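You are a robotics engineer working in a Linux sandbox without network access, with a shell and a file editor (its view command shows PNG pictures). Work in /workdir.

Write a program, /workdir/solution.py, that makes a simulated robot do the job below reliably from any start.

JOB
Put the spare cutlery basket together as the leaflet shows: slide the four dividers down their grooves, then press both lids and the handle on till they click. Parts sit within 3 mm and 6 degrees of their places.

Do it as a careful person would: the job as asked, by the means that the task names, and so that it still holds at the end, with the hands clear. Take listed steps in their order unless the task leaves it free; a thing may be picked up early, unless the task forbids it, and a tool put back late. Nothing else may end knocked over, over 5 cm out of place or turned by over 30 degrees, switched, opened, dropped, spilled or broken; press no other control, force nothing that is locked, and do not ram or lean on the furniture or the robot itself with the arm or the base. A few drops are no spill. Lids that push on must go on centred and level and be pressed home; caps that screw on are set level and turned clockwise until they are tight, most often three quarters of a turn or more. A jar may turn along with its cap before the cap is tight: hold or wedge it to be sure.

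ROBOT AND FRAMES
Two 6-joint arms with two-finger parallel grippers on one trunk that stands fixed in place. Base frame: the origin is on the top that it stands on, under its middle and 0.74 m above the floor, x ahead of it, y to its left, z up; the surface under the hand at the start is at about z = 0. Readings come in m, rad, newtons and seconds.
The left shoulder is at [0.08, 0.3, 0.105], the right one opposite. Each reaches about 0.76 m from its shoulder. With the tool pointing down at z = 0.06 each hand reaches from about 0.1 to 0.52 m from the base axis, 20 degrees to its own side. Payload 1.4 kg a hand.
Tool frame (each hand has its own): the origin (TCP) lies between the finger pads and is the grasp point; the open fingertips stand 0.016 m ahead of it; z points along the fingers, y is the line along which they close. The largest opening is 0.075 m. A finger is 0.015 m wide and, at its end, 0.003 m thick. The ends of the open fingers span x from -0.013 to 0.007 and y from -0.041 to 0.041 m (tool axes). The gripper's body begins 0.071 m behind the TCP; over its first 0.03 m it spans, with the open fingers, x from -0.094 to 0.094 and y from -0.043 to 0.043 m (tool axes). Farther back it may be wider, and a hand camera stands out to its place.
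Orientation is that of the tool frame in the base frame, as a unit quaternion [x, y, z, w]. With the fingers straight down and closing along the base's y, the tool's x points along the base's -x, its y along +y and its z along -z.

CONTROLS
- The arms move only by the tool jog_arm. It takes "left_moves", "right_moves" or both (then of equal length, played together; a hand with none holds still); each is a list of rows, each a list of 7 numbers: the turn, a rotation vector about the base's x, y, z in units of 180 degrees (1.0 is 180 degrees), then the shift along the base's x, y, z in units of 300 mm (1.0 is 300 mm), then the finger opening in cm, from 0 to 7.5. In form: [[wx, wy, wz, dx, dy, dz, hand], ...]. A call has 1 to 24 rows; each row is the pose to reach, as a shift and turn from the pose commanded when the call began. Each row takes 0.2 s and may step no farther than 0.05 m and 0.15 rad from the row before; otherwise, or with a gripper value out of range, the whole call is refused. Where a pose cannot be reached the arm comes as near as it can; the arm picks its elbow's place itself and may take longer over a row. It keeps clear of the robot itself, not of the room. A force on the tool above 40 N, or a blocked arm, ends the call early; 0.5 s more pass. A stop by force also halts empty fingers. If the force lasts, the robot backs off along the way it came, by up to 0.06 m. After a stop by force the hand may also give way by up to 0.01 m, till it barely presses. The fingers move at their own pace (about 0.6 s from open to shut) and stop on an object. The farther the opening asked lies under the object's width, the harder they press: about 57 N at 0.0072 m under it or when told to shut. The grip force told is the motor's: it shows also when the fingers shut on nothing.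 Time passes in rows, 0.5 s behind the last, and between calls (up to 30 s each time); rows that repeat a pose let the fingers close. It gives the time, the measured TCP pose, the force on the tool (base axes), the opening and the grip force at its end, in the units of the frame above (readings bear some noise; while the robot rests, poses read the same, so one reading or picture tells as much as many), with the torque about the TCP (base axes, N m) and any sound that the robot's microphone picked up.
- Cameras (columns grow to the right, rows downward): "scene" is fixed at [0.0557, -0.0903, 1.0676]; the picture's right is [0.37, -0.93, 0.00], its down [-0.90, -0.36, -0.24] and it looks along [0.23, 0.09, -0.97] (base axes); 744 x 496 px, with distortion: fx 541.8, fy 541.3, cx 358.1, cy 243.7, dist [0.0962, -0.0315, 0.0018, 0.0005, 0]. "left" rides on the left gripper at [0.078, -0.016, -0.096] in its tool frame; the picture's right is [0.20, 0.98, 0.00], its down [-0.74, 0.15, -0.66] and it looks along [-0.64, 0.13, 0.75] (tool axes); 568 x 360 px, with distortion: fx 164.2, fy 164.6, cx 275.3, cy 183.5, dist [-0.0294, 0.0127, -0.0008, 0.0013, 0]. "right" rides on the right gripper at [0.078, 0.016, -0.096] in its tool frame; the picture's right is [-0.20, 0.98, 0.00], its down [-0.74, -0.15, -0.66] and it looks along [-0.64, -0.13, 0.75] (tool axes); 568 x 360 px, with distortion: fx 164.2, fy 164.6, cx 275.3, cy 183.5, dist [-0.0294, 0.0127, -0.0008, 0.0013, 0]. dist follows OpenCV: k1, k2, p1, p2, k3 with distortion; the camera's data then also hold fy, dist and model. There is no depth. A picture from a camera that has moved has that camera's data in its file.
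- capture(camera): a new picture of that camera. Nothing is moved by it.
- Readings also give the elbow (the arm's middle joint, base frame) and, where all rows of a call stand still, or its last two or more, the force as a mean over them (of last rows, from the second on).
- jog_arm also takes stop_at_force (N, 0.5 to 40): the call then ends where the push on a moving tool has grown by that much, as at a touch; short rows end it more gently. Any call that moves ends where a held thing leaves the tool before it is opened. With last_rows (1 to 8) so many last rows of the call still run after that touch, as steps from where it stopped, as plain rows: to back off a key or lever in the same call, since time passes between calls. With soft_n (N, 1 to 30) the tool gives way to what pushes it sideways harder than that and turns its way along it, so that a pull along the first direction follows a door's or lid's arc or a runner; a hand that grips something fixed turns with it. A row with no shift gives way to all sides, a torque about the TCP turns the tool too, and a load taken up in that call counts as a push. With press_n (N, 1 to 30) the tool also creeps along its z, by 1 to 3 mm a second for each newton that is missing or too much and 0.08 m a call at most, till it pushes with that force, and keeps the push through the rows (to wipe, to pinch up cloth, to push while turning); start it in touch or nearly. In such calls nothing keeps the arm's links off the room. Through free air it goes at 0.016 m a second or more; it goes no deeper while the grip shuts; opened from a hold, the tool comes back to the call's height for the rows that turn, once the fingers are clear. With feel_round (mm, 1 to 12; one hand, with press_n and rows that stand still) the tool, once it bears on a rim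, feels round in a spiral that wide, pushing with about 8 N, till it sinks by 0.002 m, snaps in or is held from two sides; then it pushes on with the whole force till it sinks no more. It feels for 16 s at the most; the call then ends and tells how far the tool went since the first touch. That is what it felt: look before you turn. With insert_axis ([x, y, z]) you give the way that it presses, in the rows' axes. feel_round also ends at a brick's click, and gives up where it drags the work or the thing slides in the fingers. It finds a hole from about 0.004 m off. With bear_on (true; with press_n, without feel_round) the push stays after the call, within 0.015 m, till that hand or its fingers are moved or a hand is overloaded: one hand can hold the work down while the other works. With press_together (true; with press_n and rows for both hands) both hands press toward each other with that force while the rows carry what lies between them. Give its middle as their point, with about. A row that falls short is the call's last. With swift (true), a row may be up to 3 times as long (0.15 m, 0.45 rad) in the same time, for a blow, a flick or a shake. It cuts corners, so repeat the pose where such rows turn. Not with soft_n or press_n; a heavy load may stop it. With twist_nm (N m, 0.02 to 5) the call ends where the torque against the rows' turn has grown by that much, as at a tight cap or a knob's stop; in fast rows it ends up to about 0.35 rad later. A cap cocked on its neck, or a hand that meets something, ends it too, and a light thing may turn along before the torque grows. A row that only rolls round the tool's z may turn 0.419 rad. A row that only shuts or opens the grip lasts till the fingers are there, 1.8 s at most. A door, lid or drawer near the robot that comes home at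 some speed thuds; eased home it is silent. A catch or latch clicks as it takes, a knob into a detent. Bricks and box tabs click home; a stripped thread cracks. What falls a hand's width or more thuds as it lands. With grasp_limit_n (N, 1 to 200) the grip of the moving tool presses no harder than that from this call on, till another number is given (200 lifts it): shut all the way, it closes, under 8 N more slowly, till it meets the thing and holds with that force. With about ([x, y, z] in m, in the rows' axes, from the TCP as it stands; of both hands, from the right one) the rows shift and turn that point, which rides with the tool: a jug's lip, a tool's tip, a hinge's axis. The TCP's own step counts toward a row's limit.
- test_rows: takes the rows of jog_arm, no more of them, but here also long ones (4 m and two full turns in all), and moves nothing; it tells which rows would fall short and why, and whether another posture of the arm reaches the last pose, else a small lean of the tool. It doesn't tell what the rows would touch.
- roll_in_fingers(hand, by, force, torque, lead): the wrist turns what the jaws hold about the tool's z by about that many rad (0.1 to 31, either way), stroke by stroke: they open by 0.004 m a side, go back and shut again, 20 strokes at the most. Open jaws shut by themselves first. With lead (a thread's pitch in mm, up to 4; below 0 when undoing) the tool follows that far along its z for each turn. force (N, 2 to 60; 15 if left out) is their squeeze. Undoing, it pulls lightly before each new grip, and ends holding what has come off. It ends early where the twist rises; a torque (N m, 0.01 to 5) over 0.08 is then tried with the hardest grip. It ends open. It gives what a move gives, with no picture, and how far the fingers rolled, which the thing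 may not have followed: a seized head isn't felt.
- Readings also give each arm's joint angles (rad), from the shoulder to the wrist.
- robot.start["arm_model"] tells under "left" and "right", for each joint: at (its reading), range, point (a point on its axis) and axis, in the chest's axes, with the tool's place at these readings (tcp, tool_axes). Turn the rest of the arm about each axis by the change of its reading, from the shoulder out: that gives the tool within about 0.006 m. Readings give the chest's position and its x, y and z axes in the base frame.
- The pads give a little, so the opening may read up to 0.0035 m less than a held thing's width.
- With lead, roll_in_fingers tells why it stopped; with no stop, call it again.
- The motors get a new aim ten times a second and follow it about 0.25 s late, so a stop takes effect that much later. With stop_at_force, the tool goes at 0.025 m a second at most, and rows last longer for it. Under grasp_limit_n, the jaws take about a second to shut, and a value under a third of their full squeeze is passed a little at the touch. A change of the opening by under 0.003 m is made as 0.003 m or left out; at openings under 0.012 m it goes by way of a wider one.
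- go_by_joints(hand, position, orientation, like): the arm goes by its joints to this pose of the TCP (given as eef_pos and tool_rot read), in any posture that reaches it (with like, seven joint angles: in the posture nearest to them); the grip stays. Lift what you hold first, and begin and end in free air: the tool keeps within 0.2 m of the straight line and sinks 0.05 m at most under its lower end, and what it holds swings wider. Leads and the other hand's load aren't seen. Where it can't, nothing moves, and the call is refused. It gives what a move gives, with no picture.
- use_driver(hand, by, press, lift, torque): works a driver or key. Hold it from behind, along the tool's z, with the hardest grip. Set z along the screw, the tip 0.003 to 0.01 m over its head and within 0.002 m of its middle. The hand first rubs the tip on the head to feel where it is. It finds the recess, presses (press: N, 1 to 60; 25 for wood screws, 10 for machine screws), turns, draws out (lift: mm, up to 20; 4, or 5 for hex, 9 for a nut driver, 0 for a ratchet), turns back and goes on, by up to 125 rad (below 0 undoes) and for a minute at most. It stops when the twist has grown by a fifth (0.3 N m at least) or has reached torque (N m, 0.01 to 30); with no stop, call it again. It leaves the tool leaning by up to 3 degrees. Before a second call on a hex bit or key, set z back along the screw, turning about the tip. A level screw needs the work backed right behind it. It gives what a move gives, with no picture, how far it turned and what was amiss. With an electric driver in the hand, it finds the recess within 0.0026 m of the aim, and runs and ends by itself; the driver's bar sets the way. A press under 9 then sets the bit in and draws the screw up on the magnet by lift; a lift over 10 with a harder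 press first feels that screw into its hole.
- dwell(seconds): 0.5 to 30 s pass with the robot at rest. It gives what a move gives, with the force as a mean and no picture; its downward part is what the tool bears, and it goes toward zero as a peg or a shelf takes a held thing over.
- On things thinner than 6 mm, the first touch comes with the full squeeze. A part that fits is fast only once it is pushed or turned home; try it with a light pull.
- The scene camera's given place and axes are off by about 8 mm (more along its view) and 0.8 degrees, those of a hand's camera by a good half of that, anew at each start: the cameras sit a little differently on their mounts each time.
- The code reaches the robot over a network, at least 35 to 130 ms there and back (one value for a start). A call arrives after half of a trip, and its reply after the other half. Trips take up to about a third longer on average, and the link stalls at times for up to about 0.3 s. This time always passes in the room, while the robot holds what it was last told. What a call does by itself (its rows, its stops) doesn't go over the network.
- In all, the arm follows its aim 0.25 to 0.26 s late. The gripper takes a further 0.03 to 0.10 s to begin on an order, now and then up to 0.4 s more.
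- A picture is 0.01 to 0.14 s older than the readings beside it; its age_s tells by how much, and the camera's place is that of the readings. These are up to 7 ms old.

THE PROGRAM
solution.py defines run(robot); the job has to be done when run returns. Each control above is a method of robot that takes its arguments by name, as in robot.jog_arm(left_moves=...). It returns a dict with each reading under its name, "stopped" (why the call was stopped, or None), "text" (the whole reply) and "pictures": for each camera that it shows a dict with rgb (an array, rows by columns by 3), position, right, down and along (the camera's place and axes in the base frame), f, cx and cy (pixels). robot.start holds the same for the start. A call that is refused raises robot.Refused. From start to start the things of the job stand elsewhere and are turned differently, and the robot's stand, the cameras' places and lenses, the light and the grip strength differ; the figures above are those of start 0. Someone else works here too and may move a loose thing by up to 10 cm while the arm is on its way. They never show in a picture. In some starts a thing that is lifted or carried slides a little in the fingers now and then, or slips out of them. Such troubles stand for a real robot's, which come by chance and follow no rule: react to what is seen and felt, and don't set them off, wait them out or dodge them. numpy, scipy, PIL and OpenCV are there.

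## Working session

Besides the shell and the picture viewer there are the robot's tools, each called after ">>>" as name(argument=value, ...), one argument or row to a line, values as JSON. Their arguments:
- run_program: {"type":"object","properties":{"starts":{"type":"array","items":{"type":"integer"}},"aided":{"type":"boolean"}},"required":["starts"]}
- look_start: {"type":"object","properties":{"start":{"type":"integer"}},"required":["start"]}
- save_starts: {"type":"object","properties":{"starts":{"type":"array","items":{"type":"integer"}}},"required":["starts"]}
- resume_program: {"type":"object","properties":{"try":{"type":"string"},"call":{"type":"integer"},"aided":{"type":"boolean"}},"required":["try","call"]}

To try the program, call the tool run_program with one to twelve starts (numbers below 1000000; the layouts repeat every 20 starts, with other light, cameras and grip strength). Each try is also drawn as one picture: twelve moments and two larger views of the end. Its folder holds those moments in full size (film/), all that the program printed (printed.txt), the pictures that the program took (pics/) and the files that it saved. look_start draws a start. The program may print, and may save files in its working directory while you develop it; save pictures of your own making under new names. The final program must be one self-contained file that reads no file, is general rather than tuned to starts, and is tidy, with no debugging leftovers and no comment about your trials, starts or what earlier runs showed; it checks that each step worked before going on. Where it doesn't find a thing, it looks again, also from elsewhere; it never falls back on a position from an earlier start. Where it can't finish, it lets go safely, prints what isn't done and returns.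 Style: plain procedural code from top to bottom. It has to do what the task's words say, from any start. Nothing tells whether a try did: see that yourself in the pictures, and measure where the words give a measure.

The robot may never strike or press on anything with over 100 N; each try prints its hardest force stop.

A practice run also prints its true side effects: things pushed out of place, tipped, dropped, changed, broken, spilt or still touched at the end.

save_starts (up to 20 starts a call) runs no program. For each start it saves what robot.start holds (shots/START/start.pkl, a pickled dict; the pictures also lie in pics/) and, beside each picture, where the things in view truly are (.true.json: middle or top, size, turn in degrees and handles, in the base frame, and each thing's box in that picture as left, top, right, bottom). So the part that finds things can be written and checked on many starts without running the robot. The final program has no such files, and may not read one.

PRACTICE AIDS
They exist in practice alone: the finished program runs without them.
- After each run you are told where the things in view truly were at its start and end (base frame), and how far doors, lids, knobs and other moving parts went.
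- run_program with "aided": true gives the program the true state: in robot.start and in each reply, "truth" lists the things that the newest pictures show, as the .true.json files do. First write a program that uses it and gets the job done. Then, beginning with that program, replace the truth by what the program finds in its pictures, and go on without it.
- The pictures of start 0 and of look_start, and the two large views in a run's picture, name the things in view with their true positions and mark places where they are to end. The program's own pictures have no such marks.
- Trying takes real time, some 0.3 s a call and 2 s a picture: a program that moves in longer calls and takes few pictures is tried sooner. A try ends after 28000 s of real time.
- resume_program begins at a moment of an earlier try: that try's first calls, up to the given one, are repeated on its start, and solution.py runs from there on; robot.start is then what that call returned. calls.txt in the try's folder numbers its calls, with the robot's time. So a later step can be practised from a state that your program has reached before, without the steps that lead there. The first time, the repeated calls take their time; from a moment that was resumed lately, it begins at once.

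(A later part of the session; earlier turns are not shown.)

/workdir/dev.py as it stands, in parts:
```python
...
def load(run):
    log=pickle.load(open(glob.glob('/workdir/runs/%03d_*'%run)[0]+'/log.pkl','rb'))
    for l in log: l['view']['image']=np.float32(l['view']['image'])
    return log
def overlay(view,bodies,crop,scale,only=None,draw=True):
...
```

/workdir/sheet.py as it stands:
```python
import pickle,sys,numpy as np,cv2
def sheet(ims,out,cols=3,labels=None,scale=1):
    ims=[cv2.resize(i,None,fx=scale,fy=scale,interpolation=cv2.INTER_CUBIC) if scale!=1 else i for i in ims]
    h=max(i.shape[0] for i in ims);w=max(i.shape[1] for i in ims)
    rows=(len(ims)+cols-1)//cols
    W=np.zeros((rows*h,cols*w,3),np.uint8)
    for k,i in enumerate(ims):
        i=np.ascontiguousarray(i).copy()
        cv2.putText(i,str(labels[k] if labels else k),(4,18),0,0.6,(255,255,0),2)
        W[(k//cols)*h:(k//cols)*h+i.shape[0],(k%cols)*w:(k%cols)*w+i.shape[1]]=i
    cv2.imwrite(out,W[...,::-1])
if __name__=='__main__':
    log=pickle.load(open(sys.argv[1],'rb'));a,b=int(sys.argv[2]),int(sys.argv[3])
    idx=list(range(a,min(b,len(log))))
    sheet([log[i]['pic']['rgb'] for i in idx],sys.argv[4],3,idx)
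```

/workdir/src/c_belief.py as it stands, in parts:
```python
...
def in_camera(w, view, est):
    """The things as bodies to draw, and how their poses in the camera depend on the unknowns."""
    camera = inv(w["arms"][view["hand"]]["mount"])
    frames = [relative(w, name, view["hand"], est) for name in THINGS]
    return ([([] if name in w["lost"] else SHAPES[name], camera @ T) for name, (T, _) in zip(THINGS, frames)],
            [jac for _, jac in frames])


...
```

```bash
cd /workdir && cat src/d_move.py src/e_job.py src/z_dev.py
```

```text
# ---------------------------------------------------------------- moving and looking

OTHER = {"left": "right", "right": "left"}
INWARD = {"left": -90, "right": 90}
STIFFNESS = np.array([80, 80, 80, 10, 10, 10])  # of the joints, N m per rad


def tool_at(x, y, z, yaw, lean):
    """A tool that points down, turned by yaw, with its fingers leaning away from its camera."""
    return at(x, y, z, yaw, 180 - lean)


def raised(T, z):
    return at(z=z) @ T


def millimetres(T):
    return T[:3, 3] / MM


def joints_to(w, hand, goal):
    """The joint readings at which the tool truly has this pose (shell's frame), and their room to the limits."""
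    arm = w["arms"][hand]
    q, room = joints_for(arm, w["est"]["shell"] @ goal, arm["q"] + w["est"][hand])
    q = q - w["est"][hand]
    return q, np.minimum(q - arm["range"][:, 0], arm["range"][:, 1] - q).min() if room > -1 else -1


def as_read(w, hand, goal):
    """What the robot will read when the tool truly has this pose in the shell's frame."""
    arm, goal = w["arms"][hand], w["est"]["shell"] @ goal
    q = nearest_joints(arm, goal, arm["q"] + w["est"][hand])
    return forward(arm, q - w["est"][hand])[0] @ inv(forward(arm, q)[0]) @ goal


def drive(w, hand, goals, opening=None, step=25, **options):
    """Commands the tool in straight lines through poses as the robot reads them. False if it was stopped."""
    arm = w["arms"][hand]
    arm["opening"] = arm["opening"] if opening is None else opening
    path, T, q = [arm["command"]], arm["command"], arm["q"]
    for goal in goals:
        shift, spin = goal[:3, 3] - T[:3, 3], rotvec(goal[:3, :3] @ T[:3, :3].T)
        count = int(max(np.linalg.norm(shift) / (step * MM), np.linalg.norm(spin) / 0.09)) + 1
        for share in np.arange(1, count + 1) / count:
            q = nearest_joints(arm, pose(T[:3, 3] + share * shift, turn(share * spin) @ T[:3, :3]), q)
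            last, jump = path[-1], offset(path[-1], forward(arm, q)[0])
            parts = int(max(np.linalg.norm(jump[:3]) / 0.045, np.linalg.norm(jump[3:]) / 0.12)) + 1
            path += [nudge(last, jump * k / parts) for k in range(1, parts + 1)]
        path.append(path[-1])
        T = goal
    path = path[1:] + [path[-1]]
    for first in range(0, len(path), 24):
        T, part = arm["command"], path[first:first + 24]
        rows = [[*rotvec(row[:3, :3] @ T[:3, :3].T) / np.pi, *(row[:3, 3] - T[:3, 3]) / 0.3,
                 min(arm["opening"], 75) / 10] for row in part]
        reply = w["reading"] = w["robot"].jog_arm(**{hand + "_moves": rows}, **options)
        listen(w, reply)
        arm["q"] = joints_for(arm, read_tool(reply, hand), np.array(reply[hand + "_joint angles"])[JOINTS])[0]
        tool, force = read_tool(reply, hand), np.array(reply[hand + "_contact_force"])
        # After a stop, or when the hand stands free far from its aim, the robot's command isn't the one sent.
        astray = np.linalg.norm(force) < 4 and np.linalg.norm(offset(tool, part[-1]) * [1, 1, 1, 0.2, 0.2, 0.2]) > 0.016
        if reply["stopped"] or astray or "out of reach" in reply["text"]:
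            arm["command"], arm["bias"] = tool, np.zeros(6)
            return False
        arm["command"] = part[-1]
    return True


def go(w, hand, *goals, **options):
    arm = w["arms"][hand]
    arm["bias"] = np.zeros(6)
    done = drive(w, hand, [as_read(w, hand, goal) for goal in goals], **options)
    tool = read_tool(w["reading"], hand)
    if np.linalg.norm(w["reading"][hand + "_contact_force"]) < 4 and np.linalg.norm(offset(tool, arm["command"])[:3]) > 0.007:
        arm["command"] = tool
    return done


def aim(w, hand, goal, force=0, point=None, **options):
    """A short, exact move that makes up for the joints' friction. With a force, the soft joints are
    wound up so that the tool, held up at this pose, presses straight down on the point."""
    arm = w["arms"][hand]
    q = joints_to(w, hand, goal)[0]
    push = goal[:3, :3].T @ [0, 0, -force]
    lever = np.zeros(3) if point is None else apply(inv(goal), point)
    wound = forward(arm, q)[1].T @ np.r_[push, np.cross(lever, push)] / STIFFNESS
    done = drive(w, hand, [forward(arm, q + arm["bias"] + wound)[0]], **{"step": 10, **options})
    if not force:
        arm["bias"] = np.clip(arm["bias"] + 0.7 * (q - arm["q"]), -0.02, 0.02)
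    return done


def grip(w, hand, opening, **options):
    drive(w, hand, [w["arms"][hand]["command"]], opening=opening, **options)
    return 1000 * w["reading"][hand + "_finger_gap"]


def look(w, hand):
    return match(w, snap(w, hand))

# ---------------------------------------------------------------- the job

# For each kind of part: the hand that takes it, where, how wide it is there and how hard it is held; its poses
# on the seat (from above) while it is lined up and while it enters; the height its foot must have got below.
DIVIDER = dict(hand="left", holds=[(0, 0, 75)], lean=25, opening=66, width=49, squeeze=25, feet=[(-24, 0, 0), (24, 0, 0)],
               hover=[at(z=96), at(z=89)], entry=[at(z=84), at(z=79), at(z=73), at(z=64)], entered=74)
LID = dict(hand="right", holds=[(0, 0, 30.5)], lean=15, opening=30, width=5, squeeze=200, feet=[(0, -97, 0), (0, 97, 0)],
           hover=[at(y=2.5, z=20, roll=1.7), at(y=2.5, z=12.5, roll=1.7)],
           entry=[at(y=2.5, z=9, roll=1.7), at(y=2.5, z=5.5, roll=1.7), at(y=-0.8, z=5, roll=1.7),
                  at(y=-0.8, z=2.5, roll=0.5), at(y=-0.3, z=-1)], entered=88)
HANDLE = dict(hand="left", holds=[(0, 10, 101), (0, 25, 100.5), (0, 40, 99.5)], lean=25, opening=45, width=18, squeeze=200,
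              feet=[(0, -113, 0), (0, 113, 0)], hover=[at(z=33), at(z=25)], entry=[at(z=21), at(z=17), at(z=12), at(z=6)],
              entered=82)
KINDS = {**dict.fromkeys(DIVIDERS, DIVIDER), **dict.fromkeys(LIDS, LID), "handle": HANDLE}


class Setback(Exception):
    """A step didn't come off; the part is looked for and taken anew."""


def begin(robot):
    w = new_world(robot)
    for hand in HANDS:
        x, y, _ = millimetres(w["arms"][hand]["command"])
        side = 1 if hand == "left" else -1
        drive(w, hand, [tool_at(x, y, 145, 0, 8), tool_at(x, y, 200, 0, 25), tool_at(300, side * 200, 230, -side * 55, 30)])
    print(' kit', find_kit(w, snap(w, "left")), six_of(w['est']['shell']))
    look(w, "right")
    return w


def travel(w, hand, goal, **options):
    here = where(w, hand)
    if not go(w, hand, *[raised(T, max(0, 135 - millimetres(T)[2])) for T in (here, goal)], goal, **options):
        go(w, hand, goal)


def park(w, hand):
    side = 1 if hand == "left" else -1
    travel(w, hand, tool_at(0, side * 310, 180, -side * 60, 30), opening=75)


def choose_hold(w, name):
    kind, tried = KINDS[name], []
    hand = kind["hand"]
    for number, place in enumerate(kind["holds"]):
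        for lean in range(10, 46, 3):
            hold = tool_at(*place, INWARD[hand], lean)
            stops = [where(w, name), raised(where(w, name), 25), SEATS[name] @ kind["hover"][0], SEATS[name] @ kind["entry"][-1]]
            room = min(joints_to(w, hand, T @ hold)[1] for T in stops)
            tried.append((min(room, 0.15) - abs(lean - kind["lean"]) * 0.002 - 0.01 * number, place, lean, room, hold))
    best = max(tried, key=lambda t: t[0])
    print(' ', name, 'lean', best[1:4])
    return best[4]


def see_part(w, hand, name):
    """Looks at a part that is to be taken."""
    view = snap(w, hand)
    fits = match(w, view)
    if not fits or fits[name][0] < CLEAR and not refit(w, view, name, spread((4, 4, 0.5), 4)):
        raise Setback("it isn't where it was")


def fetch(w, name):
    kind = KINDS[name]
    hand, hold = kind["hand"], choose_hold(w, name)
    travel(w, hand, raised(where(w, name) @ hold, 50), opening=kind["opening"])
    for height in (22, 0, 0):
        see_part(w, hand, name)
        aim(w, hand, raised(where(w, name) @ hold, height))
    if abs(grip(w, hand, 0, grasp_limit_n=kind["squeeze"]) - kind["width"]) > 3:
        raise Setback("the fingers missed it")
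    hand_over(w, name, hand, spread((1.5, 0.7, 0.5), 1))


def check(w, name, hand=None):
    """Looks at a part in the fingers, and finds it again if it has slid. False if the kit wasn't made out."""
    holder = w["parent"][name]
    if abs(1000 * w["reading"][holder + "_finger_gap"] - KINDS[name]["width"]) > 3:
        raise Setback("it slipped out of the fingers")
    view = snap(w, hand or holder)
    fits = match(w, view)
    if not fits or fits[name][0] < CLEAR + 0.04:
        if not (refit(w, view, name, spread(1.5, 2)) or refit(w, view, name, spread(6, 9))):
            print("UNSEEN", name, view["hand"])
            return False
    return bool(fits)


def steer(w, name, goal, **options):
    """Brings the held part to a pose."""
    hand = w["parent"][name]
    return aim(w, hand, goal @ where(w, hand, name), **options)


def carry(w, name):
    hand, seat = w["parent"][name], SEATS[name]
    y = millimetres(where(w, name))[1]
    go(w, hand, raised(where(w, hand), 32), step=12)
    check(w, name)
    if name in DIVIDERS:
        legs = [[at(-15, y, 32), at(-15, min(y, 230), 50), at(-15, 170, 104)], [raised(seat, 104)]]
    elif name in LIDS:
        legs = [[raised(where(w, name), 88), at(30, -130, 120)], [raised(seat, 35)]]
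    else:
        legs = [[at(110, 120, 70)], [at(110, 40, 112), at(0, 0, 112)]]
    for leg in legs:
        go(w, hand, *[T @ where(w, hand, name) for T in leg])
        if leg is legs[-1] and name == "handle":
            travel(w, "right", tool_at(-40, -130, 135, 45, 30))
            check(w, name, "right")
        check(w, name)


def check_all(w, name):
    return all([check(w, name)] + ([check(w, name, "right")] if name == "handle" else []))


def enter(w, name):
    """Lines the held part up over its seat and lowers it in; if it catches on the rim, it tries a little aside."""
    kind, seat = KINDS[name], SEATS[name]
    for x, y in ((0, 0), (0, 0), (0.8, 0), (-0.8, 0), (0, 1), (0, -1), (0, 0)):
        steer(w, name, seat @ at(x, y) @ kind["hover"][0])
        check_all(w, name)
        goal = seat @ at(x, y) @ kind["hover"][1]
        for _ in range(6):
            steer(w, name, goal)
            seen = check_all(w, name)
            miss = apply(where(w, name), np.array(kind["feet"]) * MM) - apply(goal, np.array(kind["feet"]) * MM)
            if seen and np.abs(miss * [1, 0.7, 0.4]).max() < 0.7 * MM:
                break
        for T in kind["entry"]:
            steer(w, name, seat @ at(x, y) @ T)
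            if millimetres(where(w, name))[2] > millimetres(seat @ T)[2] + 6:
                break
        seen = check_all(w, name)
        feet = (apply(where(w, name), np.array(kind["feet"]) * MM) - apply(seat, np.array(kind["feet"]) * MM)) / MM
        if seen and (feet[:, 2] + millimetres(seat)[2]).max() < kind["entered"] and np.abs(feet[:, :2]).max() < 3:
            return
        print("CAUGHT", name, feet.round(1).tolist())
        go(w, w["parent"][name], raised(where(w, w["parent"][name]), max(0, 96 - millimetres(where(w, name))[2])), step=8)
    raise Setback("it wouldn't go in")


def let_go(w, name, opening):
    hand = w["parent"][name]
    hand_over(w, name, "shell", spread(0.5, 0.5))
    grip(w, hand, opening)
    go(w, hand, raised(where(w, hand), 30))


def slide_home(w, name):
    hand = w["parent"][name]
    for z in (50, 34):
        steer(w, name, raised(SEATS[name], z))
    let_go(w, name, 60)
    w["est"][name] = SEATS[name]
    doubt(w, name, spread((0.5, 0.5, 2), 0.5))
    look(w, hand)


def press_home(w, name):
    hand, seat = w["parent"][name], SEATS[name]
    goal, before = seat @ where(w, hand, name), w["snaps"]
    for force in (6, 11, 16, 21, 26, 30, 34):
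        aim(w, hand, goal, force, seat[:3, 3])
        if w["snaps"] > before:
            break
    aim(w, hand, goal, 1)
    doubt(w, hand, np.eye(6) * (0.3 * DEG) ** 2)
    check_all(w, name)
    print(' ', name, 'snaps', w["snaps"] - before, force)
    if w["snaps"] == before:
        print('NO SNAP', name)
    let_go(w, name, KINDS[name]["opening"])
    look(w, hand)


def run(robot):
    w = begin(robot)
    try:
        for name in PARTS:
            if name in ("divider 1", "lid 1", "handle"):
                park(w, OTHER[KINDS[name]["hand"]])
            fetch(w, name)
            check(w, name)
            carry(w, name)
            enter(w, name)
            (slide_home if name in DIVIDERS else press_home)(w, name)
            doubt(w, "board", spread((0.4, 0.4, 0), (0, 0, 0.1)))
            print(' ', name, 'at', six_of(where(w, name)))
        print("done")
    except Setback as setback:
        print("SETBACK", name, setback)
        look(w, KINDS[name]["hand"])
        for hand in HANDS:
            side = 1 if hand == "left" else -1
            travel(w, hand, tool_at(30, side * 200, 210, -side * 55, 30))
            look(w, hand)

# ---- development hooks
import pickle, time, copy, traceback
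np.set_printoptions(precision=1, suppress=True, linewidth=220)
import builtins
OUT=open('log.txt','w')
def print(*a,**k):
    builtins.print(*a,**k,file=OUT,flush=True)
    if not str(a[0]).startswith(' '): builtins.print(' '.join(map(str,a))[:200])
LOG=[]; MOVES=[]; T00=time.time(); LAST={}
def six(d): return np.r_[d[:3]*1e3,d[3:]/DEG]
def six_of(T): return np.r_[T[:3,3]*1e3,rotvec(T[:3,:3])/DEG]
def fmt(v): return '['+' '.join('%.1f'%x for x in v)+']'
def short(n): return n[0]+(n[-1] if n[-1].isdigit() else '')
def bare(w): return copy.deepcopy({k:v for k,v in w.items() if k not in('robot','reading')}|dict(reading={k:v for k,v in w['reading'].items() if k not in('pictures',)}))
_snap,_match,_drive,_run=snap,match,drive,run
class Spy:
    def __init__(s,r): s.r=r; s.start=r.start; s.n=0
    def __getattr__(s,k):
        f=getattr(s.r,k)
        def call(**a):
            s.n+=1; out=f(**a)
            if out.get('truth'): LAST['truth']=out['truth']
            return out
        return call
def snap(w,hand):
    v=_snap(w,hand); LOG.append(dict(h=hand,call=w['robot'].n,truth=LAST.get('truth'),w=bare(w),view=dict(v,image=np.uint8(v['image']+.5)))); return v
def truth_of(w,n):
    tr=LAST.get('truth')
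    if not tr: return ''
    tr=tr['things'] if isinstance(tr,dict) else tr
    for t in tr:
        if t['name']=='basket shell': LAST['shell']=np.array(t['centre'])-[0,0,.045]
    mid=apply(where(w,n),[0,0,{'d':.039,'l':.013,'h':.051}[n[0]]])
    c=[(np.array(t['centre'])-LAST['shell']-mid,t) for t in tr if n.split()[0] in t['name']]
    if not c: return ''
    d,t=min(c,key=lambda x:np.linalg.norm(x[0]))
    return 'true%s yaw %.0f tilt %.0f'%(fmt(d*1e3),t['yaw']+90,t['tilt'])
def match(w,view,*a,**k):
    T0=where(w,view['hand']); t=time.time(); f=_match(w,view,*a,**k); LOG[-1]['after']=bare(w); LOG[-1]['fits']=f
    held=[n for n in PARTS if w['parent'][n] in HANDS]
    print('  look',len(LOG)-1,view['hand'][0],'j',fmt(six(offset(T0,where(w,view['hand'])))[:3]),f and ' '.join('%s:%.0f'%(short(n),100*x[0]) for n,x in f.items() if x[1]>150),*[short(n)+fmt(six_of(where(w,n)))+' '+truth_of(w,n) for n in held])
    return f
def drive(w,hand,goals,*a,**k):
    ok=_drive(w,hand,goals,*a,**k); r=w['reading']; arm=w['arms'][hand]
    MOVES.append(dict(h=hand,cmd=joints_for(arm,arm['command'],arm['q'])[0],q=arm['q'],raw=r[hand+'_joint angles'],F=r[hand+'_contact_force'],call=w['robot'].n))
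    held=[n for n in PARTS if w['parent'][n]==hand]
    extra=[l for l in r['text'].split('\n') if not l.startswith(('t:','left_','right_','chest','head pan','stops so far')) and 'joints allow' not in l]
    print(' ',hand[0],'#%d t%.0f'%(w['robot'].n,r['t']),*([short(n)+fmt(six_of(where(w,n))) for n in held] or [fmt(six_of(where(w,hand))[:3])]),'F',fmt(r[hand+'_contact_force']),'gap %.1f'%(1e3*r[hand+'_finger_gap']),*extra, '' if ok else 'STOP')
    return ok
def run(robot):
    try: _run(Spy(robot))
    except Exception: print(' '+traceback.format_exc()); print('CRASH',traceback.format_exc()[-180:])
    finally: pickle.dump(LOG,open('log.pkl','wb')); pickle.dump(MOVES,open('moves.pkl','wb')); print('real %.0f cpu %.0f'%(time.time()-T00,time.process_time()))
```

```bash
cd /workdir && cat dev.py ov.py t3.py && ls runs | tail -30 && cat start0/pics/000_scene.true.json 2>/dev/null | head -60; ls start0 start0/pics shots | head -50
```

```text
import os; os.environ['OMP_NUM_THREADS']='1';os.environ['OPENBLAS_NUM_THREADS']='1'
for f in 'a_shapes b_see c_belief d_move'.split(): exec(open(f'/workdir/src/{f}.py').read())
import pickle,time,copy,glob,sys
from sheet import sheet
np.set_printoptions(precision=2,suppress=True,linewidth=220)
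def six(d): return np.r_[d[:3]*1e3,d[3:]/DEG]
def six_of(T): return np.r_[T[:3,3]*1e3,rotvec(T[:3,:3])/DEG]
def load(run):
    log=pickle.load(open(glob.glob('/workdir/runs/%03d_*'%run)[0]+'/log.pkl','rb'))
    for l in log: l['view']['image']=np.float32(l['view']['image'])
    return log
def overlay(view,bodies,crop,scale,only=None,draw=True):
    x0,y0,x1,y1=crop
    im=cv2.resize(np.uint8(255*(view['image'][y0:y1,x0:x1]/255.)**.7),None,fx=scale,fy=scale,interpolation=cv2.INTER_CUBIC)
    if draw:
        lab,d,own=render(*ray_grid(view,(x0,y0,x1-x0,y1-y0),1,scale),bodies)
        lab=lab.astype(int)+100*(own+1)
        if only is not None: lab=np.where(np.isin(own,only),lab,0)
        e=np.zeros(lab.shape,bool); e[:-1]|=lab[:-1]!=lab[1:]; e[:,:-1]|=lab[:,:-1]!=lab[:,1:]
        im[e]=(im[e]*.35+np.array([255,0,0])*.65)
    return im
def fit_alone(view,bodies,n,levels=(2,2,1,1,1,1),prior=(3,3)):
    bodies=list(bodies); P=np.linalg.inv(spread(*prior))
    for s in levels:
        f=compare(view,bodies,[n],s)
        if n not in f: return bodies,0
        H,g,q,a=f[n]; bodies[n]=(bodies[n][0],nudge(bodies[n][1],np.linalg.solve(.05*H+P,.05*1.3*g)))
    return bodies,q
exec(open('dev.py').read())
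# usage: ov.py rundir ids out [scale cols] : logged looks with the belief drawn over them
log=pickle.load(open(glob.glob('runs/'+sys.argv[1])[0]+'/log.pkl','rb')); ims=[]
ids=eval('np.r_['+sys.argv[2]+']'); sc=int(sys.argv[4]) if len(sys.argv)>4 else 1
for i in ids:
    l=log[i]; l['view']['image']=np.float32(l['view']['image']); w=l.get('after',l['w']); b,_=in_camera(w,l['view'],w['est'])
    crop=(84,0,484,280)
    ims+=[overlay(l['view'],b,crop,sc,None,False),overlay(l['view'],b,crop,sc)]
cols=int(sys.argv[5]) if len(sys.argv)>5 else 4
ims+=[ims[0]*0]*(-len(ims)%cols)
cv2.imwrite(sys.argv[3],np.vstack([np.hstack(ims[k:k+cols]) for k in range(0,len(ims),cols)])[...,::-1])
exec(open('pfit.py').read())
n=THINGS.index('handle'); views=[]
def make(p):
    blocks=[]
    for y in(-113.5,113.5):
        for x,half,z in((p['px'],p['py'],(0,23)),(p['lx'],p['ly'],(23,p['top']))):
            blocks.append(box(GREEN,(-x,x),(y-half,y+half),z,cuts=[((a,b*1.01,0),(a*(x-p['lc']),y+b*half,0)) for a in(-1,1) for b in(-1,1)]))
    ys = np.linspace(-113.5, 113.5, 11); zs = p['h'] - p['sag'] * (ys / 113.5) ** 2
    for y0, y1, z0, z1 in zip(ys, ys[1:], zs, zs[1:]):
        up = np.array([0, z0 - z1, y1 - y0]); up/=np.linalg.norm(up)
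        cuts=[(b*up+[a*k,0,0],(a*(p['bx']-p['c']),y0,z0-p['t']*(b<0))) for b in(1,-1) for a,k in((0,0),(-1,.97),(1,.97))]
        blocks.append(box(GREEN, (-p['bx'],p['bx']), (y0, y1), (min(z0, z1) - 12, max(z0, z1) + 1), cuts=cuts))
    return blocks
p=dict(lx=9,ly=5.5,lc=1,top=88,px=8,py=5,c=1.3,h=100,sag=13.1,bx=9,t=10)
for run,pick in(('012_start0',(81,83,96,97)),('012_start2',(-9,-4,-3)),('012_start5',(-16,-5,-4,-3))):
    log=pickle.load(open('runs/'+run+'/log.pkl','rb'))
    for i in pick:
        l=log[i]; l['view']['image']=np.float32(l['view']['image']); w=l['after']; b,_=in_camera(w,l['view'],w['est'])
        b[n]=(make(p),b[n][1]); b,q=fit_alone(l['view'],b,n,prior=(1,1)); print(i,l['h'],q); views.append((l['view'],b,n))
p,poses=pfit(views,make,p,4,step=.25,sig=1)
002_start1
003_start0
004_start4
005_start4
006_start4
007_start4
008_start4
009_start4
010_start3
010_start4
010_start5
010_start8
011_start3
011_start8
012_start0
012_start1
012_start2
012_start5
012_start7
012_start8
shots:
0
1
10
11
12
13
14
15
16
17
18
19
2
3
4
5
6
7
8
9

start0:
pics

start0/pics:
000_left.json
000_left.png
000_right.json
000_right.png
000_scene.json
000_scene.png
```

View /workdir/start0/pics/000_scene.png

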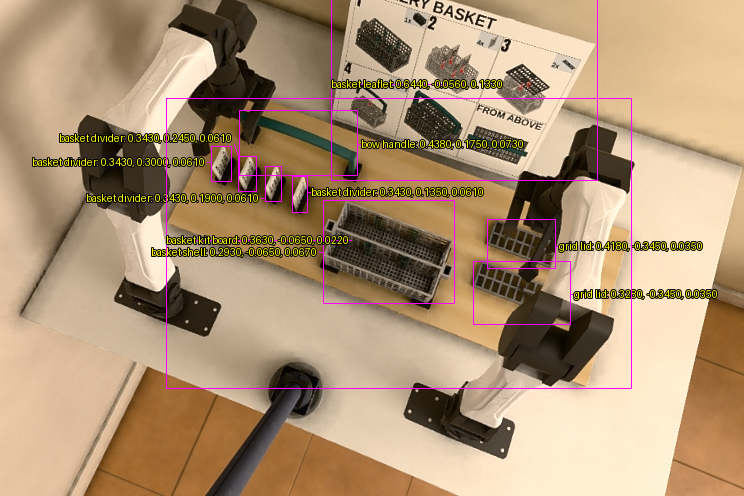

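```bash
cd /workdir && tail -32 runs/012_start7/log.txt | cut -c1-220; echo; tail -22 runs/012_start1/log.txt | cut -c1-220; cat runs/012_start7/printed.txt | head; ls runs/012_start7
```

```text
  l #116 t284 d4[-28.0 -35.4 93.0 0.2 -0.1 -0.1] F [1.2 -3.9 2.4] gap 48.6 
   tried 0.76 -> 0.79  look 46 l j [0.2 -0.2 0.1] s:81 b:63 d1:50 d3:81 d4:89 l2:88 d4[-26.9 -35.0 92.5 0.3 -0.1 -0.1] true[1.0 0.2 -0.5] yaw -1 tilt 1
  l #118 t287 d4[-28.2 -35.2 92.7 0.3 -0.1 -0.1] F [1.6 -3.5 2.4] gap 48.6 
   tried 0.77 -> 0.79  look 47 l j [-0.0 -0.0 0.0] s:82 b:62 d1:51 d3:81 d4:90 l2:88 d4[-26.9 -35.0 92.5 0.3 -0.1 -0.2] true[1.0 0.2 -0.5] yaw -1 tilt 1
  l #120 t289 d4[-27.0 -36.7 92.5 -0.2 -0.0 0.2] F [1.5 -4.6 2.5] gap 48.6 
   tried 0.76 -> 0.80  look 48 l j [-0.1 -0.5 -0.1] s:81 b:64 d1:57 d3:83 d4:90 l2:89 d4[-26.5 -36.9 92.2 0.0 -0.2 0.3] true[0.7 -0.1 -0.2] yaw 0 tilt 0
  l #122 t292 d4[-27.4 -36.6 92.6 0.0 -0.2 0.3] F [2.3 -3.7 1.5] gap 48.6 
   tried 0.77 -> 0.80  look 49 l j [-0.0 -0.0 -0.0] s:81 b:64 d1:56 d3:84 d4:90 l2:89 d4[-26.6 -36.9 92.2 0.0 -0.2 0.3] true[0.7 -0.1 -0.2] yaw 0 tilt 0
  l #124 t294 d4[-28.0 -36.3 93.5 -0.2 0.0 -0.1] F [0.4 -2.1 2.1] gap 48.6 
   tried 0.76 -> 0.79  look 50 l j [-0.2 -0.5 0.2] s:81 b:62 d1:57 d3:82 d4:91 l2:87 d4[-27.2 -36.5 93.2 -0.1 -0.1 -0.1] true[0.3 0.4 -0.2] yaw -1 tilt 0
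  l #126 t296 d4[-28.7 -35.4 87.5 0.1 0.1 -0.1] F [1.2 -3.6 2.4] gap 48.6 
  l #127 t298 d4[-27.8 -36.8 83.1 -0.0 0.0 0.0] F [1.5 -4.1 0.9] gap 48.6 
  l #128 t299 d4[-27.8 -36.1 77.8 -0.0 0.0 0.0] F [1.3 -3.5 1.8] gap 48.6 
  l #129 t300 d4[-27.3 -37.1 68.3 -0.2 0.0 0.0] F [-0.9 2.9 -1.8] gap 48.6 
   tried 0.75 0.72 0.56 0.50 -> 0.76  look 51 l j [0.7 -0.1 0.3] s:81 b:60 d1:38 d2:60 d3:85 d4:88 l2:94 d4[-26.7 -36.6 67.8 -0.4 0.0 -0.3] true[-0.3 0.3 0.2] yaw -1 tilt 0
  l #131 t305 d4[-27.9 -36.7 55.8 -0.2 0.2 -0.2] F [0.5 -2.3 1.9] gap 48.6 
  l #132 t306 d4[-28.4 -37.0 37.5 -0.2 0.2 -0.0] F [1.6 -1.7 1.0] gap 48.6 
  l #133 t308 [-28.1 -35.7 110.5] F [1.0 -1.0 -0.3] gap 59.6 
  l #134 t309 [-28.8 -35.9 142.1] F [-2.0 3.8 -3.1] gap 59.6 
   tried 0.77 0.70 0.54 0.46 -> 0.76  look 52 l j [0.3 1.4 -0.4] s:80 b:54 d1:43 d2:56 d3:80 d4:82 l1:89 l2:94
  divider 4 at [-27.7 -38.3   2.1   0.3  -0.   -0.1]
  l #136 t317 [0.7 308.8 180.7] F [-0.4 -1.1 0.0] gap 74.6 
  lid 1 lean ((0, 0, 30.5), 10, np.float64(0.10061677451054596))
  r #137 t322 [34.6 -278.4 81.9] F [0.1 -0.2 1.2] gap 30.0 
   tried 0.46 0.51 0.44 0.47 -> 0.60  look 53 r j [0.0 0.0 0.0] None
SETBACK lid 1 it isn't where it was
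   tried 0.41 0.47 0.40 0.42 -> 0.53  look 54 r j [0.0 0.0 0.0] None
  l #140 t332 [29.6 199.4 210.7] F [0.4 1.5 -2.0] gap 74.6 
   tried 0.82 -> 0.82  look 55 l j [-0.9 -0.4 -0.0] s:86 b:77 d1:63 d2:63 d3:84 d4:80 l1:56 l2:94 h:92
  r #142 t339 [30.3 -201.1 208.1] F [0.5 -0.8 -0.8] gap 30.0 
   tried 0.70 0.68 0.50 0.48 -> 0.76  look 56 r j [0.2 1.3 0.4] s:85 b:84 d1:65 d2:84 d3:83 d4:80 l1:12 l2:83 h:94
real 604 cpu 174

  l #134 t289 d4[-27.1 -36.0 82.8 0.5 0.2 0.1] F [2.5 -3.2 0.6] gap 48.6 
  l #135 t290 d4[-27.0 -36.1 82.5 -0.0 -0.1 0.1] F [1.6 -3.3 1.1] gap 48.6 
  l #136 t291 d4[-27.4 -36.4 77.3 0.0 0.1 -0.3] F [1.7 -2.4 0.2] gap 48.6 
  l #137 t293 d4[-27.6 -37.7 68.2 -0.2 0.1 0.2] F [2.4 -2.7 1.2] gap 48.6 
   tried 0.76 0.76 0.49 0.48 -> 0.78  look 55 l j [0.2 0.3 0.3] s:82 b:61 d1:41 d2:79 d3:88 d4:88 l2:94 d4[-27.4 -36.4 68.0 -0.5 -0.1 0.0] true[-0.6 0.1 -0.0] yaw 0 tilt 0
  l #139 t297 d4[-27.5 -37.3 57.8 -0.4 -0.1 -0.0] F [1.4 -1.1 0.8] gap 48.6 
  l #140 t299 d4[-27.4 -37.3 35.7 -0.2 0.1 0.1] F [0.8 -3.5 1.2] gap 48.6 
  l #141 t300 [-28.6 -34.0 111.2] F [-0.7 0.2 -0.9] gap 59.6 
  l #142 t302 [-29.5 -34.1 141.6] F [-1.6 2.7 -1.7] gap 59.6 
   tried 0.77 0.77 0.48 0.48 -> 0.78  look 56 l j [0.5 0.5 -0.7] s:82 b:57 d1:43 d2:75 d3:88 d4:82 l1:89 l2:95
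  divider 4 at [-27.  -37.3   3.1  -0.2  -0.5  -0. ]
  l #144 t310 [-0.2 308.4 177.4] F [-0.2 -1.7 -1.2] gap 74.6 
  lid 1 lean ((0, 0, 30.5), 16, np.float64(0.2670987709366055))
  r #145 t314 [32.8 -277.8 80.7] F [0.3 -0.6 0.8] gap 30.7 
   tried 0.51 0.50 0.44 0.47 -> 0.55  look 57 r j [0.0 0.0 0.0] None
SETBACK lid 1 it isn't where it was
   tried 0.45 0.51 0.43 0.47 -> 0.55  look 58 r j [0.0 0.0 0.0] None
  l #148 t326 [28.2 200.7 209.8] F [-1.2 0.9 -2.0] gap 74.6 
   tried 0.84 -> 0.83  look 59 l j [-1.0 -0.6 -2.5] s:87 b:79 d1:63 d2:76 d3:79 d4:75 l1:53 l2:92 h:90
  r #150 t332 [29.1 -202.7 208.5] F [-0.5 -0.6 -1.1] gap 30.7 
   tried 0.68 0.68 0.50 0.50 -> 0.76  look 60 r j [0.8 -0.1 -0.4] s:86 b:84 d1:63 d2:87 d3:86 d4:81 l1:12 l2:81 h:96
real 602 cpu 168
SETBACK lid 1 it isn't where it was
real 604 cpu 174
calls.txt
film
film.png
log.pkl
log.txt
moves.pkl
pics
printed.txt
solution.py
```

```bash
cd /workdir && cat > ov2.py <<'EOF'
exec(open('dev.py').read())
# usage: ov2.py rundir ids out [cols] : whole logged looks with the belief drawn over them
log=pickle.load(open(glob.glob('runs/'+sys.argv[1])[0]+'/log.pkl','rb')); ims=[]
ids=eval('np.r_['+sys.argv[2]+']')
for i in ids:
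    l=log[i]; l['view']['image']=np.float32(l['view']['image']); w=l.get('after',l['w']); b,_=in_camera(w,l['view'],w['est'])
    im=overlay(l['view'],b,(0,0,568,360),1,None,len(sys.argv)<6); cv2.putText(im,str(i),(5,20),0,.7,(255,255,0),2); ims.append(im)
cols=int(sys.argv[4]) if len(sys.argv)>4 else 2
ims+=[ims[0]*0]*(-len(ims)%cols)
cv2.imwrite(sys.argv[3],np.vstack([np.hstack(ims[k:k+cols]) for k in range(0,len(ims),cols)])[...,::-1])
EOF
python3 ov2.py 012_start7 -4:0 v/a.png; python3 ov2.py 012_start1 -4:0 v/b.png
```

```text
(no output)
```

View /workdir/v/a.png

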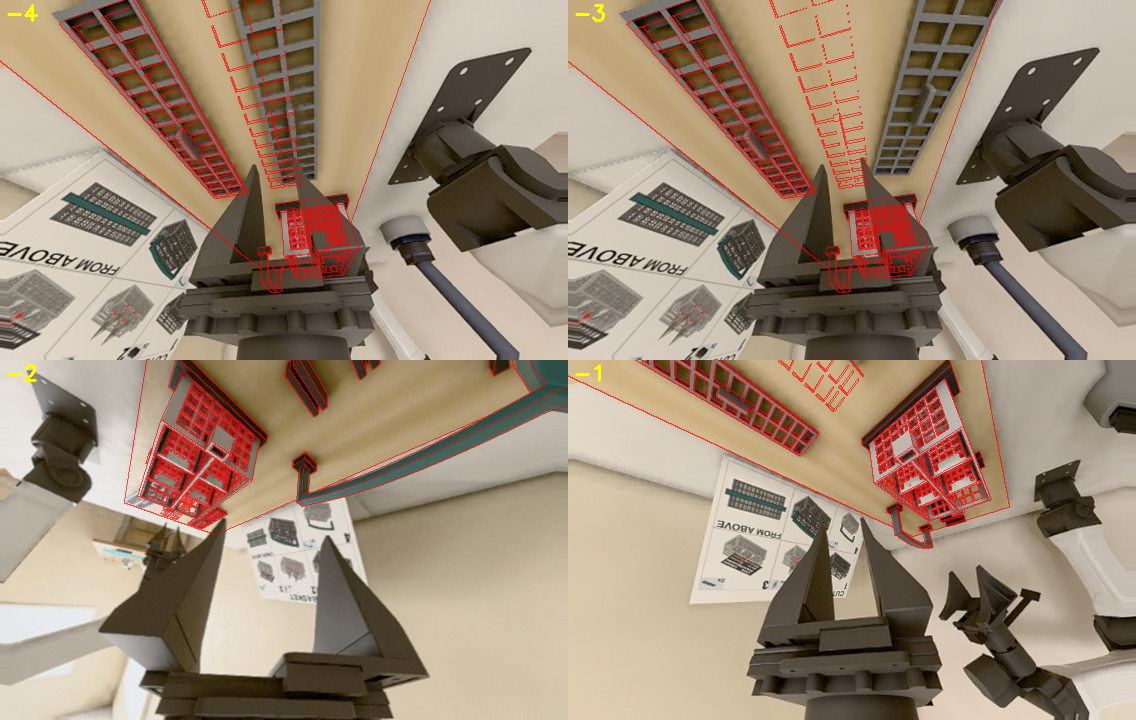

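View /workdir/v/b.png

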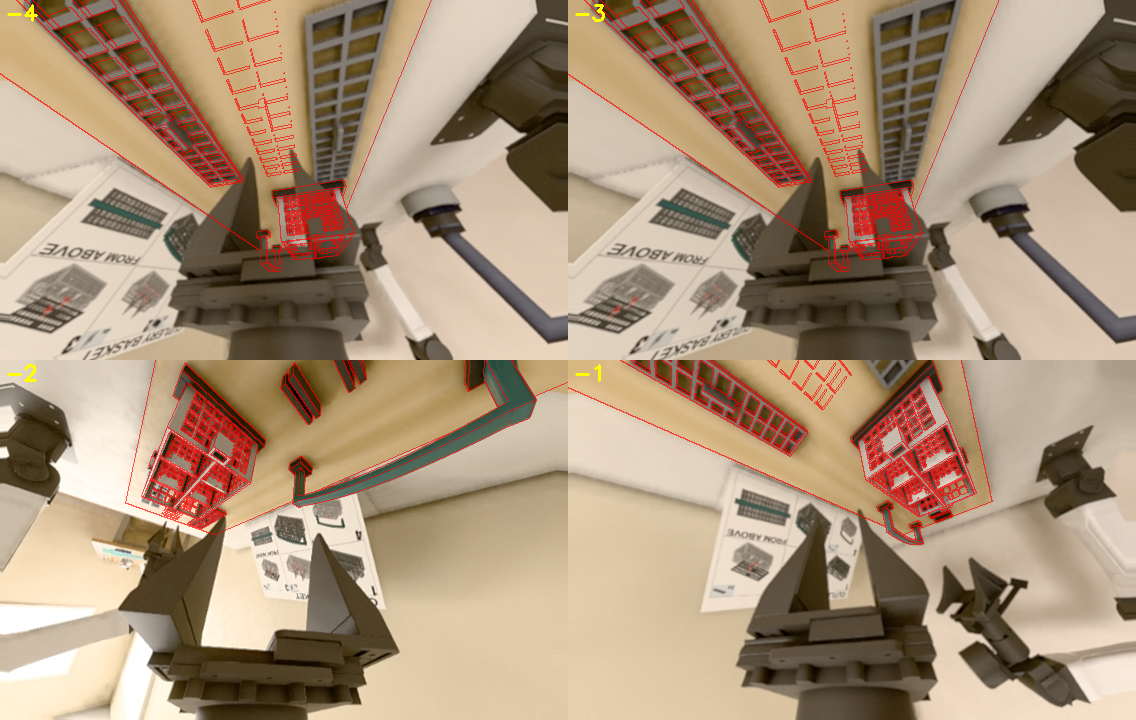

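```bash
cd /workdir && grep -h "lean\|snaps" runs/012_start[0258]/log.txt | cut -c1-120; sed -n '/handle lean/,$p' runs/012_start2/log.txt | cut -c1-200
```

```text
  divider 1 lean ((0, 0, 75), 25, np.float64(0.1220407542268831))
  divider 2 lean ((0, 0, 75), 25, np.float64(0.2267976847473312))
  divider 3 lean ((0, 0, 75), 34, np.float64(0.25285515005453174))
  divider 4 lean ((0, 0, 75), 28, np.float64(0.20552328925028873))
  lid 1 lean ((0, 0, 30.5), 16, np.float64(0.2612286269505555))
  lid 1 snaps 1 21
  lid 2 lean ((0, 0, 30.5), 16, np.float64(0.19419654665076402))
  lid 2 snaps 1 16
  handle lean ((0, 10, 101), 43, np.float64(0.14509603572543073))
  divider 1 lean ((0, 0, 75), 25, np.float64(0.1939288442116791))
  divider 2 lean ((0, 0, 75), 25, np.float64(0.31280539516662453))
  divider 3 lean ((0, 0, 75), 31, np.float64(0.24614222562790977))
  divider 4 lean ((0, 0, 75), 25, np.float64(0.1917181667483594))
  lid 1 lean ((0, 0, 30.5), 16, np.float64(0.3439281413772668))
  lid 1 snaps 1 16
  lid 2 lean ((0, 0, 30.5), 16, np.float64(0.31113098807325357))
  lid 2 snaps 1 16
  handle lean ((0, 10, 101), 28, np.float64(0.16936909869414762))
  handle snaps 1 26
  divider 1 lean ((0, 0, 75), 19, np.float64(0.06976756291186748))
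  divider 2 lean ((0, 0, 75), 19, np.float64(0.14497113252908278))
  divider 3 lean ((0, 0, 75), 25, np.float64(0.19110532437110095))
  divider 4 lean ((0, 0, 75), 25, np.float64(0.28157753601616564))
  lid 1 lean ((0, 0, 30.5), 16, np.float64(0.2819753172807218))
  lid 1 snaps 1 16
  lid 2 lean ((0, 0, 30.5), 16, np.float64(0.20111310541635952))
  lid 2 snaps 1 16
  handle lean ((0, 10, 101), 22, np.float64(-0.26254221278091183))
  handle snaps 1 16
  divider 1 lean ((0, 0, 75), 28, np.float64(0.1452154400625525))
  divider 2 lean ((0, 0, 75), 25, np.float64(0.19829545634024304))
  divider 3 lean ((0, 0, 75), 37, np.float64(0.19254797927881184))
  divider 4 lean ((0, 0, 75), 31, np.float64(0.15324256688866145))
  lid 1 lean ((0, 0, 30.5), 13, np.float64(0.1540964013706163))
  lid 1 snaps 1 16
  lid 2 lean ((0, 0, 30.5), 16, np.float64(0.2127124493133281))
  lid 2 snaps 1 16
  handle lean ((0, 10, 101), 34, np.float64(0.20642064208590516))
  handle snaps 1 26
  handle lean ((0, 10, 101), 28, np.float64(0.16936909869414762))
  l #222 t468 [145.2 252.0 151.2] F [-1.2 -1.0 -1.5] gap 46.7 
   tried 0.76 0.77 0.53 0.51 -> 0.81  look 86 l j [-4.0 3.3 -2.2] s:76 b:83 l1:83 l2:82 h:92
  l #224 t473 [145.5 250.2 120.8] F [2.7 -0.5 1.4] gap 46.7 
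   tried 0.77 0.80 -> 0.82  look 87 l j [-0.2 -0.3 0.4] s:74 b:86 l1:77 l2:84 h:93
  l #226 t478 [144.6 250.0 100.3] F [3.4 -1.1 1.3] gap 46.7 
   tried 0.82 -> 0.81  look 88 l j [-0.6 -0.5 0.3] s:70 b:87 l1:79 l2:80 h:91
  l #228 t480 [145.7 250.5 100.5] F [1.8 -0.6 0.3] gap 46.7 
  l #229 t482 [145.7 250.5 100.5] F [3.8 -0.6 0.2] gap 18.1 
   tried 0.79 -> 0.79  look 89 l j [-0.8 -0.2 0.6] s:73 b:86 l1:79 l2:78 h:95 h[144.3 238.7 -0.5 0.1 0.7 -0.2] true[1.0 1.4 0.6] yaw 0 tilt 0
  l #231 t485 h[143.8 240.1 29.9 -0.0 0.7 -0.2] F [-10.2 1.3 -6.3] gap 18.1 
   tried 0.76 0.77 0.40 0.44 -> 0.80  look 90 l j [1.0 0.9 -1.3] s:74 b:87 l1:81 l2:81 h:94 h[145.6 239.2 30.6 0.0 0.5 -0.0] true[0.0 0.8 0.4] yaw 0 tilt 0
  l #233 t491 h[109.7 120.3 68.6 -0.1 0.2 -0.1] F [-1.6 1.8 -2.1] gap 18.1 
   tried 0.73 0.81 -> 0.83  look 91 l j [2.2 1.2 -0.8] s:76 b:84 l1:88 l2:90 h:95 h[112.0 121.6 68.6 0.2 -0.2 -0.1] true[0.2 0.6 -0.6] yaw 0 tilt 0
  l #235 t498 h[0.5 0.6 110.4 0.4 0.1 0.1] F [3.3 -4.6 5.1] gap 18.1 
  r #236 t502 [-39.6 -129.4 135.9] F [0.1 -0.8 -1.8] gap 74.9 
   tried 0.78 0.82 -> 0.79  look 92 r j [1.4 -0.7 -1.3] s:83 b:68 l1:80 l2:86 h:75 h[4.8 4.9 107.9 1.7 -0.6 -0.4] true[-2.2 -2.4 0.1] yaw 0 tilt 1
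   refit handle 0.89/806 [1.5 -0.5 0.0 0.1 -0.1 -1.2]
   tried 0.77 0.74 0.45 0.53 -> 0.76  look 93 l j [-2.8 -3.3 0.3] s:70 b:74 d2:38 d4:55 l1:88 l2:50 h:31 h[4.0 1.5 108.2 1.7 -0.8 -1.6] true[-2.2 1.0 -1.1] yaw 0 tilt 1
   refit handle 0.93/1291 [-2.1 -0.8 -1.1 -0.9 0.7 1.4]
  l #239 t514 h[0.1 3.0 96.0 1.2 0.5 -0.3] F [2.4 -2.7 1.6] gap 18.1 
   tried 0.83 -> 0.83  look 94 l j [0.4 -0.2 0.8] s:83 b:75 d2:43 d4:65 l1:89 l2:96 h:89 h[0.5 0.7 94.6 1.1 0.2 -0.2] true[-0.7 2.2 1.4] yaw 0 tilt 2
   tried 0.82 -> 0.80  look 95 r j [-0.2 -0.2 0.2] s:84 b:69 l1:79 l2:86 h:60 h[-0.4 1.3 95.0 1.2 0.4 -0.3] true[0.0 1.8 1.1] yaw 0 tilt 2
   refit handle 0.83/1100 [-3.4 -0.4 2.4 1.4 -2.3 0.6]
  l #242 t520 h[-1.2 -0.6 91.8 0.2 -0.1 0.3] F [1.0 -2.7 1.6] gap 18.1 
   tried 0.76 -> 0.70  look 96 l j [-0.6 -1.4 0.7] s:53 b:74 d2:38 d4:68 l1:87 l2:63 h:22 h[-2.5 -2.8 91.8 0.2 -0.1 0.3] true[5.6 3.0 -1.8] yaw 0 tilt 2
   refit handle 0.89/1238 [3.5 -2.2 -0.0 -1.1 1.8 -0.3]
   tried 0.81 -> 0.80  look 97 r j [-0.0 -0.0 0.0] s:84 b:70 l1:81 l2:85 h:44 h[0.2 -3.8 91.1 -0.3 2.1 0.1] true[0.9 3.5 -1.1] yaw 0 tilt 2
   refit handle 0.84/1070 [-3.0 1.0 0.8 0.7 -3.0 0.1]
  l #245 t527 h[-0.1 0.4 95.4 -0.3 -0.4 0.1] F [-2.6 1.5 -1.6] gap 18.1 
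   tried 0.75 -> 0.66  look 98 l j [-0.3 -0.2 -0.4] s:41 b:74 d2:33 l1:89 l2:53 h:22 h[0.2 -1.0 96.2 -0.4 -0.5 0.1] true[6.2 3.6 -2.2] yaw 0 tilt 3
   refit handle 0.94/1278 [3.4 0.2 -0.6 -0.8 2.8 -0.1]
   tried 0.81 -> 0.80  look 99 r j [-0.0 -0.0 -0.0] s:83 b:71 l1:80 l2:86 h:64 h[3.1 0.1 95.3 -1.0 2.6 -0.1] true[0.6 2.1 -1.3] yaw 0 tilt 3
   refit handle 0.79/986 [-2.9 -1.0 1.3 1.1 -2.6 -0.1]
  l #248 t534 h[0.4 0.0 95.5 0.0 -0.1 -0.2] F [1.9 -2.8 3.2] gap 18.1 
   tried 0.77 -> 0.69  look 100 l j [0.1 0.2 0.2] s:45 b:72 d2:35 d4:53 l1:89 l2:58 h:25 h[0.8 -1.5 95.6 0.1 -0.1 -0.2] true[6.3 3.5 -2.6] yaw 0 tilt 3
   refit handle 0.94/1259 [3.6 1.8 -0.9 -1.7 2.2 0.1]
   tried 0.81 -> 0.80  look 101 r j [-0.0 -0.0 0.0] s:83 b:71 l1:80 l2:87 h:83 h[3.8 1.4 94.1 -1.2 2.4 -0.1] true[1.1 -0.4 -1.1] yaw 0 tilt 3
  l #251 t540 h[1.5 0.6 92.0 -0.4 -0.1 0.1] F [1.7 -1.9 0.9] gap 18.1 
   tried 0.80 -> 0.80  look 102 l j [1.1 1.7 -0.4] s:78 b:71 d2:36 d4:68 l1:89 l2:94 h:94 h[3.7 0.5 92.4 -0.4 -0.2 0.3] true[1.4 0.1 -1.4] yaw 0 tilt 0
   tried 0.81 -> 0.80  look 103 r j [-0.0 0.0 0.0] s:83 b:71 l1:80 l2:88 h:81 h[3.5 1.0 92.2 -0.2 -0.1 0.3] true[0.6 -0.1 -1.2] yaw 0 tilt 0
  l #254 t544 h[-0.3 0.5 91.7 -0.2 -0.0 -0.0] F [-0.4 1.4 -2.0] gap 18.1 
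   tried 0.84 -> 0.80  look 104 l j [0.0 0.1 -0.0] s:78 b:69 d2:24 d4:73 l1:89 l2:95 h:88 h[0.6 -1.3 92.2 -0.5 -0.2 -0.1] true[0.5 -0.1 -1.2] yaw 0 tilt 0
   tried 0.82 -> 0.81  look 105 r j [-0.0 0.0 0.0] s:84 b:71 l1:82 l2:88 h:80 h[0.4 -0.9 92.0 -0.2 -0.1 -0.1] true[0.7 -0.3 -1.0] yaw 0 tilt 0
  l #257 t549 h[-0.3 -0.3 90.4 0.0 0.3 -0.2] F [-0.7 0.7 -1.7] gap 18.1 
  l #258 t550 h[-0.3 0.7 84.5 0.3 0.4 0.0] F [2.0 -0.4 0.9] gap 18.1 
  l #259 t551 h[-0.6 0.3 75.3 0.6 0.4 0.1] F [1.9 -2.1 1.2] gap 18.1 
  l #260 t552 h[-0.4 0.3 74.3 0.3 0.1 0.1] F [2.5 -2.8 1.2] gap 18.1 
   tried 0.86 -> 0.83  look 106 l j [0.4 -0.0 0.5] s:81 b:71 d2:40 d4:78 l1:89 l2:95 h:88 h[0.4 -0.8 73.3 0.5 -0.1 0.2] true[0.7 1.3 -0.3] yaw 0 tilt 0
   tried 0.82 -> 0.80  look 107 r j [-0.0 -0.0 0.0] s:83 b:71 l1:81 l2:87 h:91 h[0.2 -0.7 73.5 0.5 -0.3 -0.1] true[1.1 1.1 -0.5] yaw 0 tilt 0
  l #263 t558 h[0.4 1.8 68.6 0.0 -0.5 0.0] F [1.3 -1.6 8.5] gap 18.1 
  l #264 t559 h[-0.3 2.6 67.2 0.4 -0.4 0.1] F [-0.4 0.2 12.0] gap 18.1 
  l #265 t561 h[-1.6 3.9 66.0 0.6 -0.2 -0.1] F [-0.1 -0.3 16.7] gap 18.1 
  l #266 t562 h[-3.1 4.9 64.0 1.0 0.2 -0.2] F [-1.4 1.1 18.8] gap 18.1 
  l #267 t564 h[-4.4 6.6 57.8 1.9 0.7 -0.2] F [-2.3 1.9 20.2] gap 18.1 heard: snap 
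  l #268 t567 h[0.7 1.3 68.4 0.0 -0.5 0.0] F [-1.8 1.8 -1.6] gap 18.1 
   tried 0.85 -> 0.82  look 108 l j [-0.8 -1.1 0.2] s:75 b:67 d2:38 d4:81 l1:89 l2:95 h:87 h[0.2 -0.6 68.2 0.3 -0.4 0.2] true[0.1 0.9 -0.2] yaw 0 tilt 0
   tried 0.82 -> 0.80  look 109 r j [-0.0 -0.0 0.0] s:83 b:70 l1:81 l2:86 h:91 h[-0.3 -0.4 68.4 0.2 -0.3 -0.1] true[0.6 0.6 -0.4] yaw 0 tilt 0
  handle snaps 1 26
  l #271 t573 [-1.4 8.7 169.0] F [0.6 -1.5 1.9] gap 45.2 
  l #272 t574 [-2.3 9.2 198.8] F [-1.5 2.4 -2.6] gap 45.2 
   tried 0.84 -> 0.83  look 110 l j [-0.6 -0.2 0.1] s:86 b:72 d2:28 d4:65 l1:90 l2:93 h:90
  handle at [ 0.2  1.2 69.2  0.4 -0.7 -0.1]
done
real 1001 cpu 290
```

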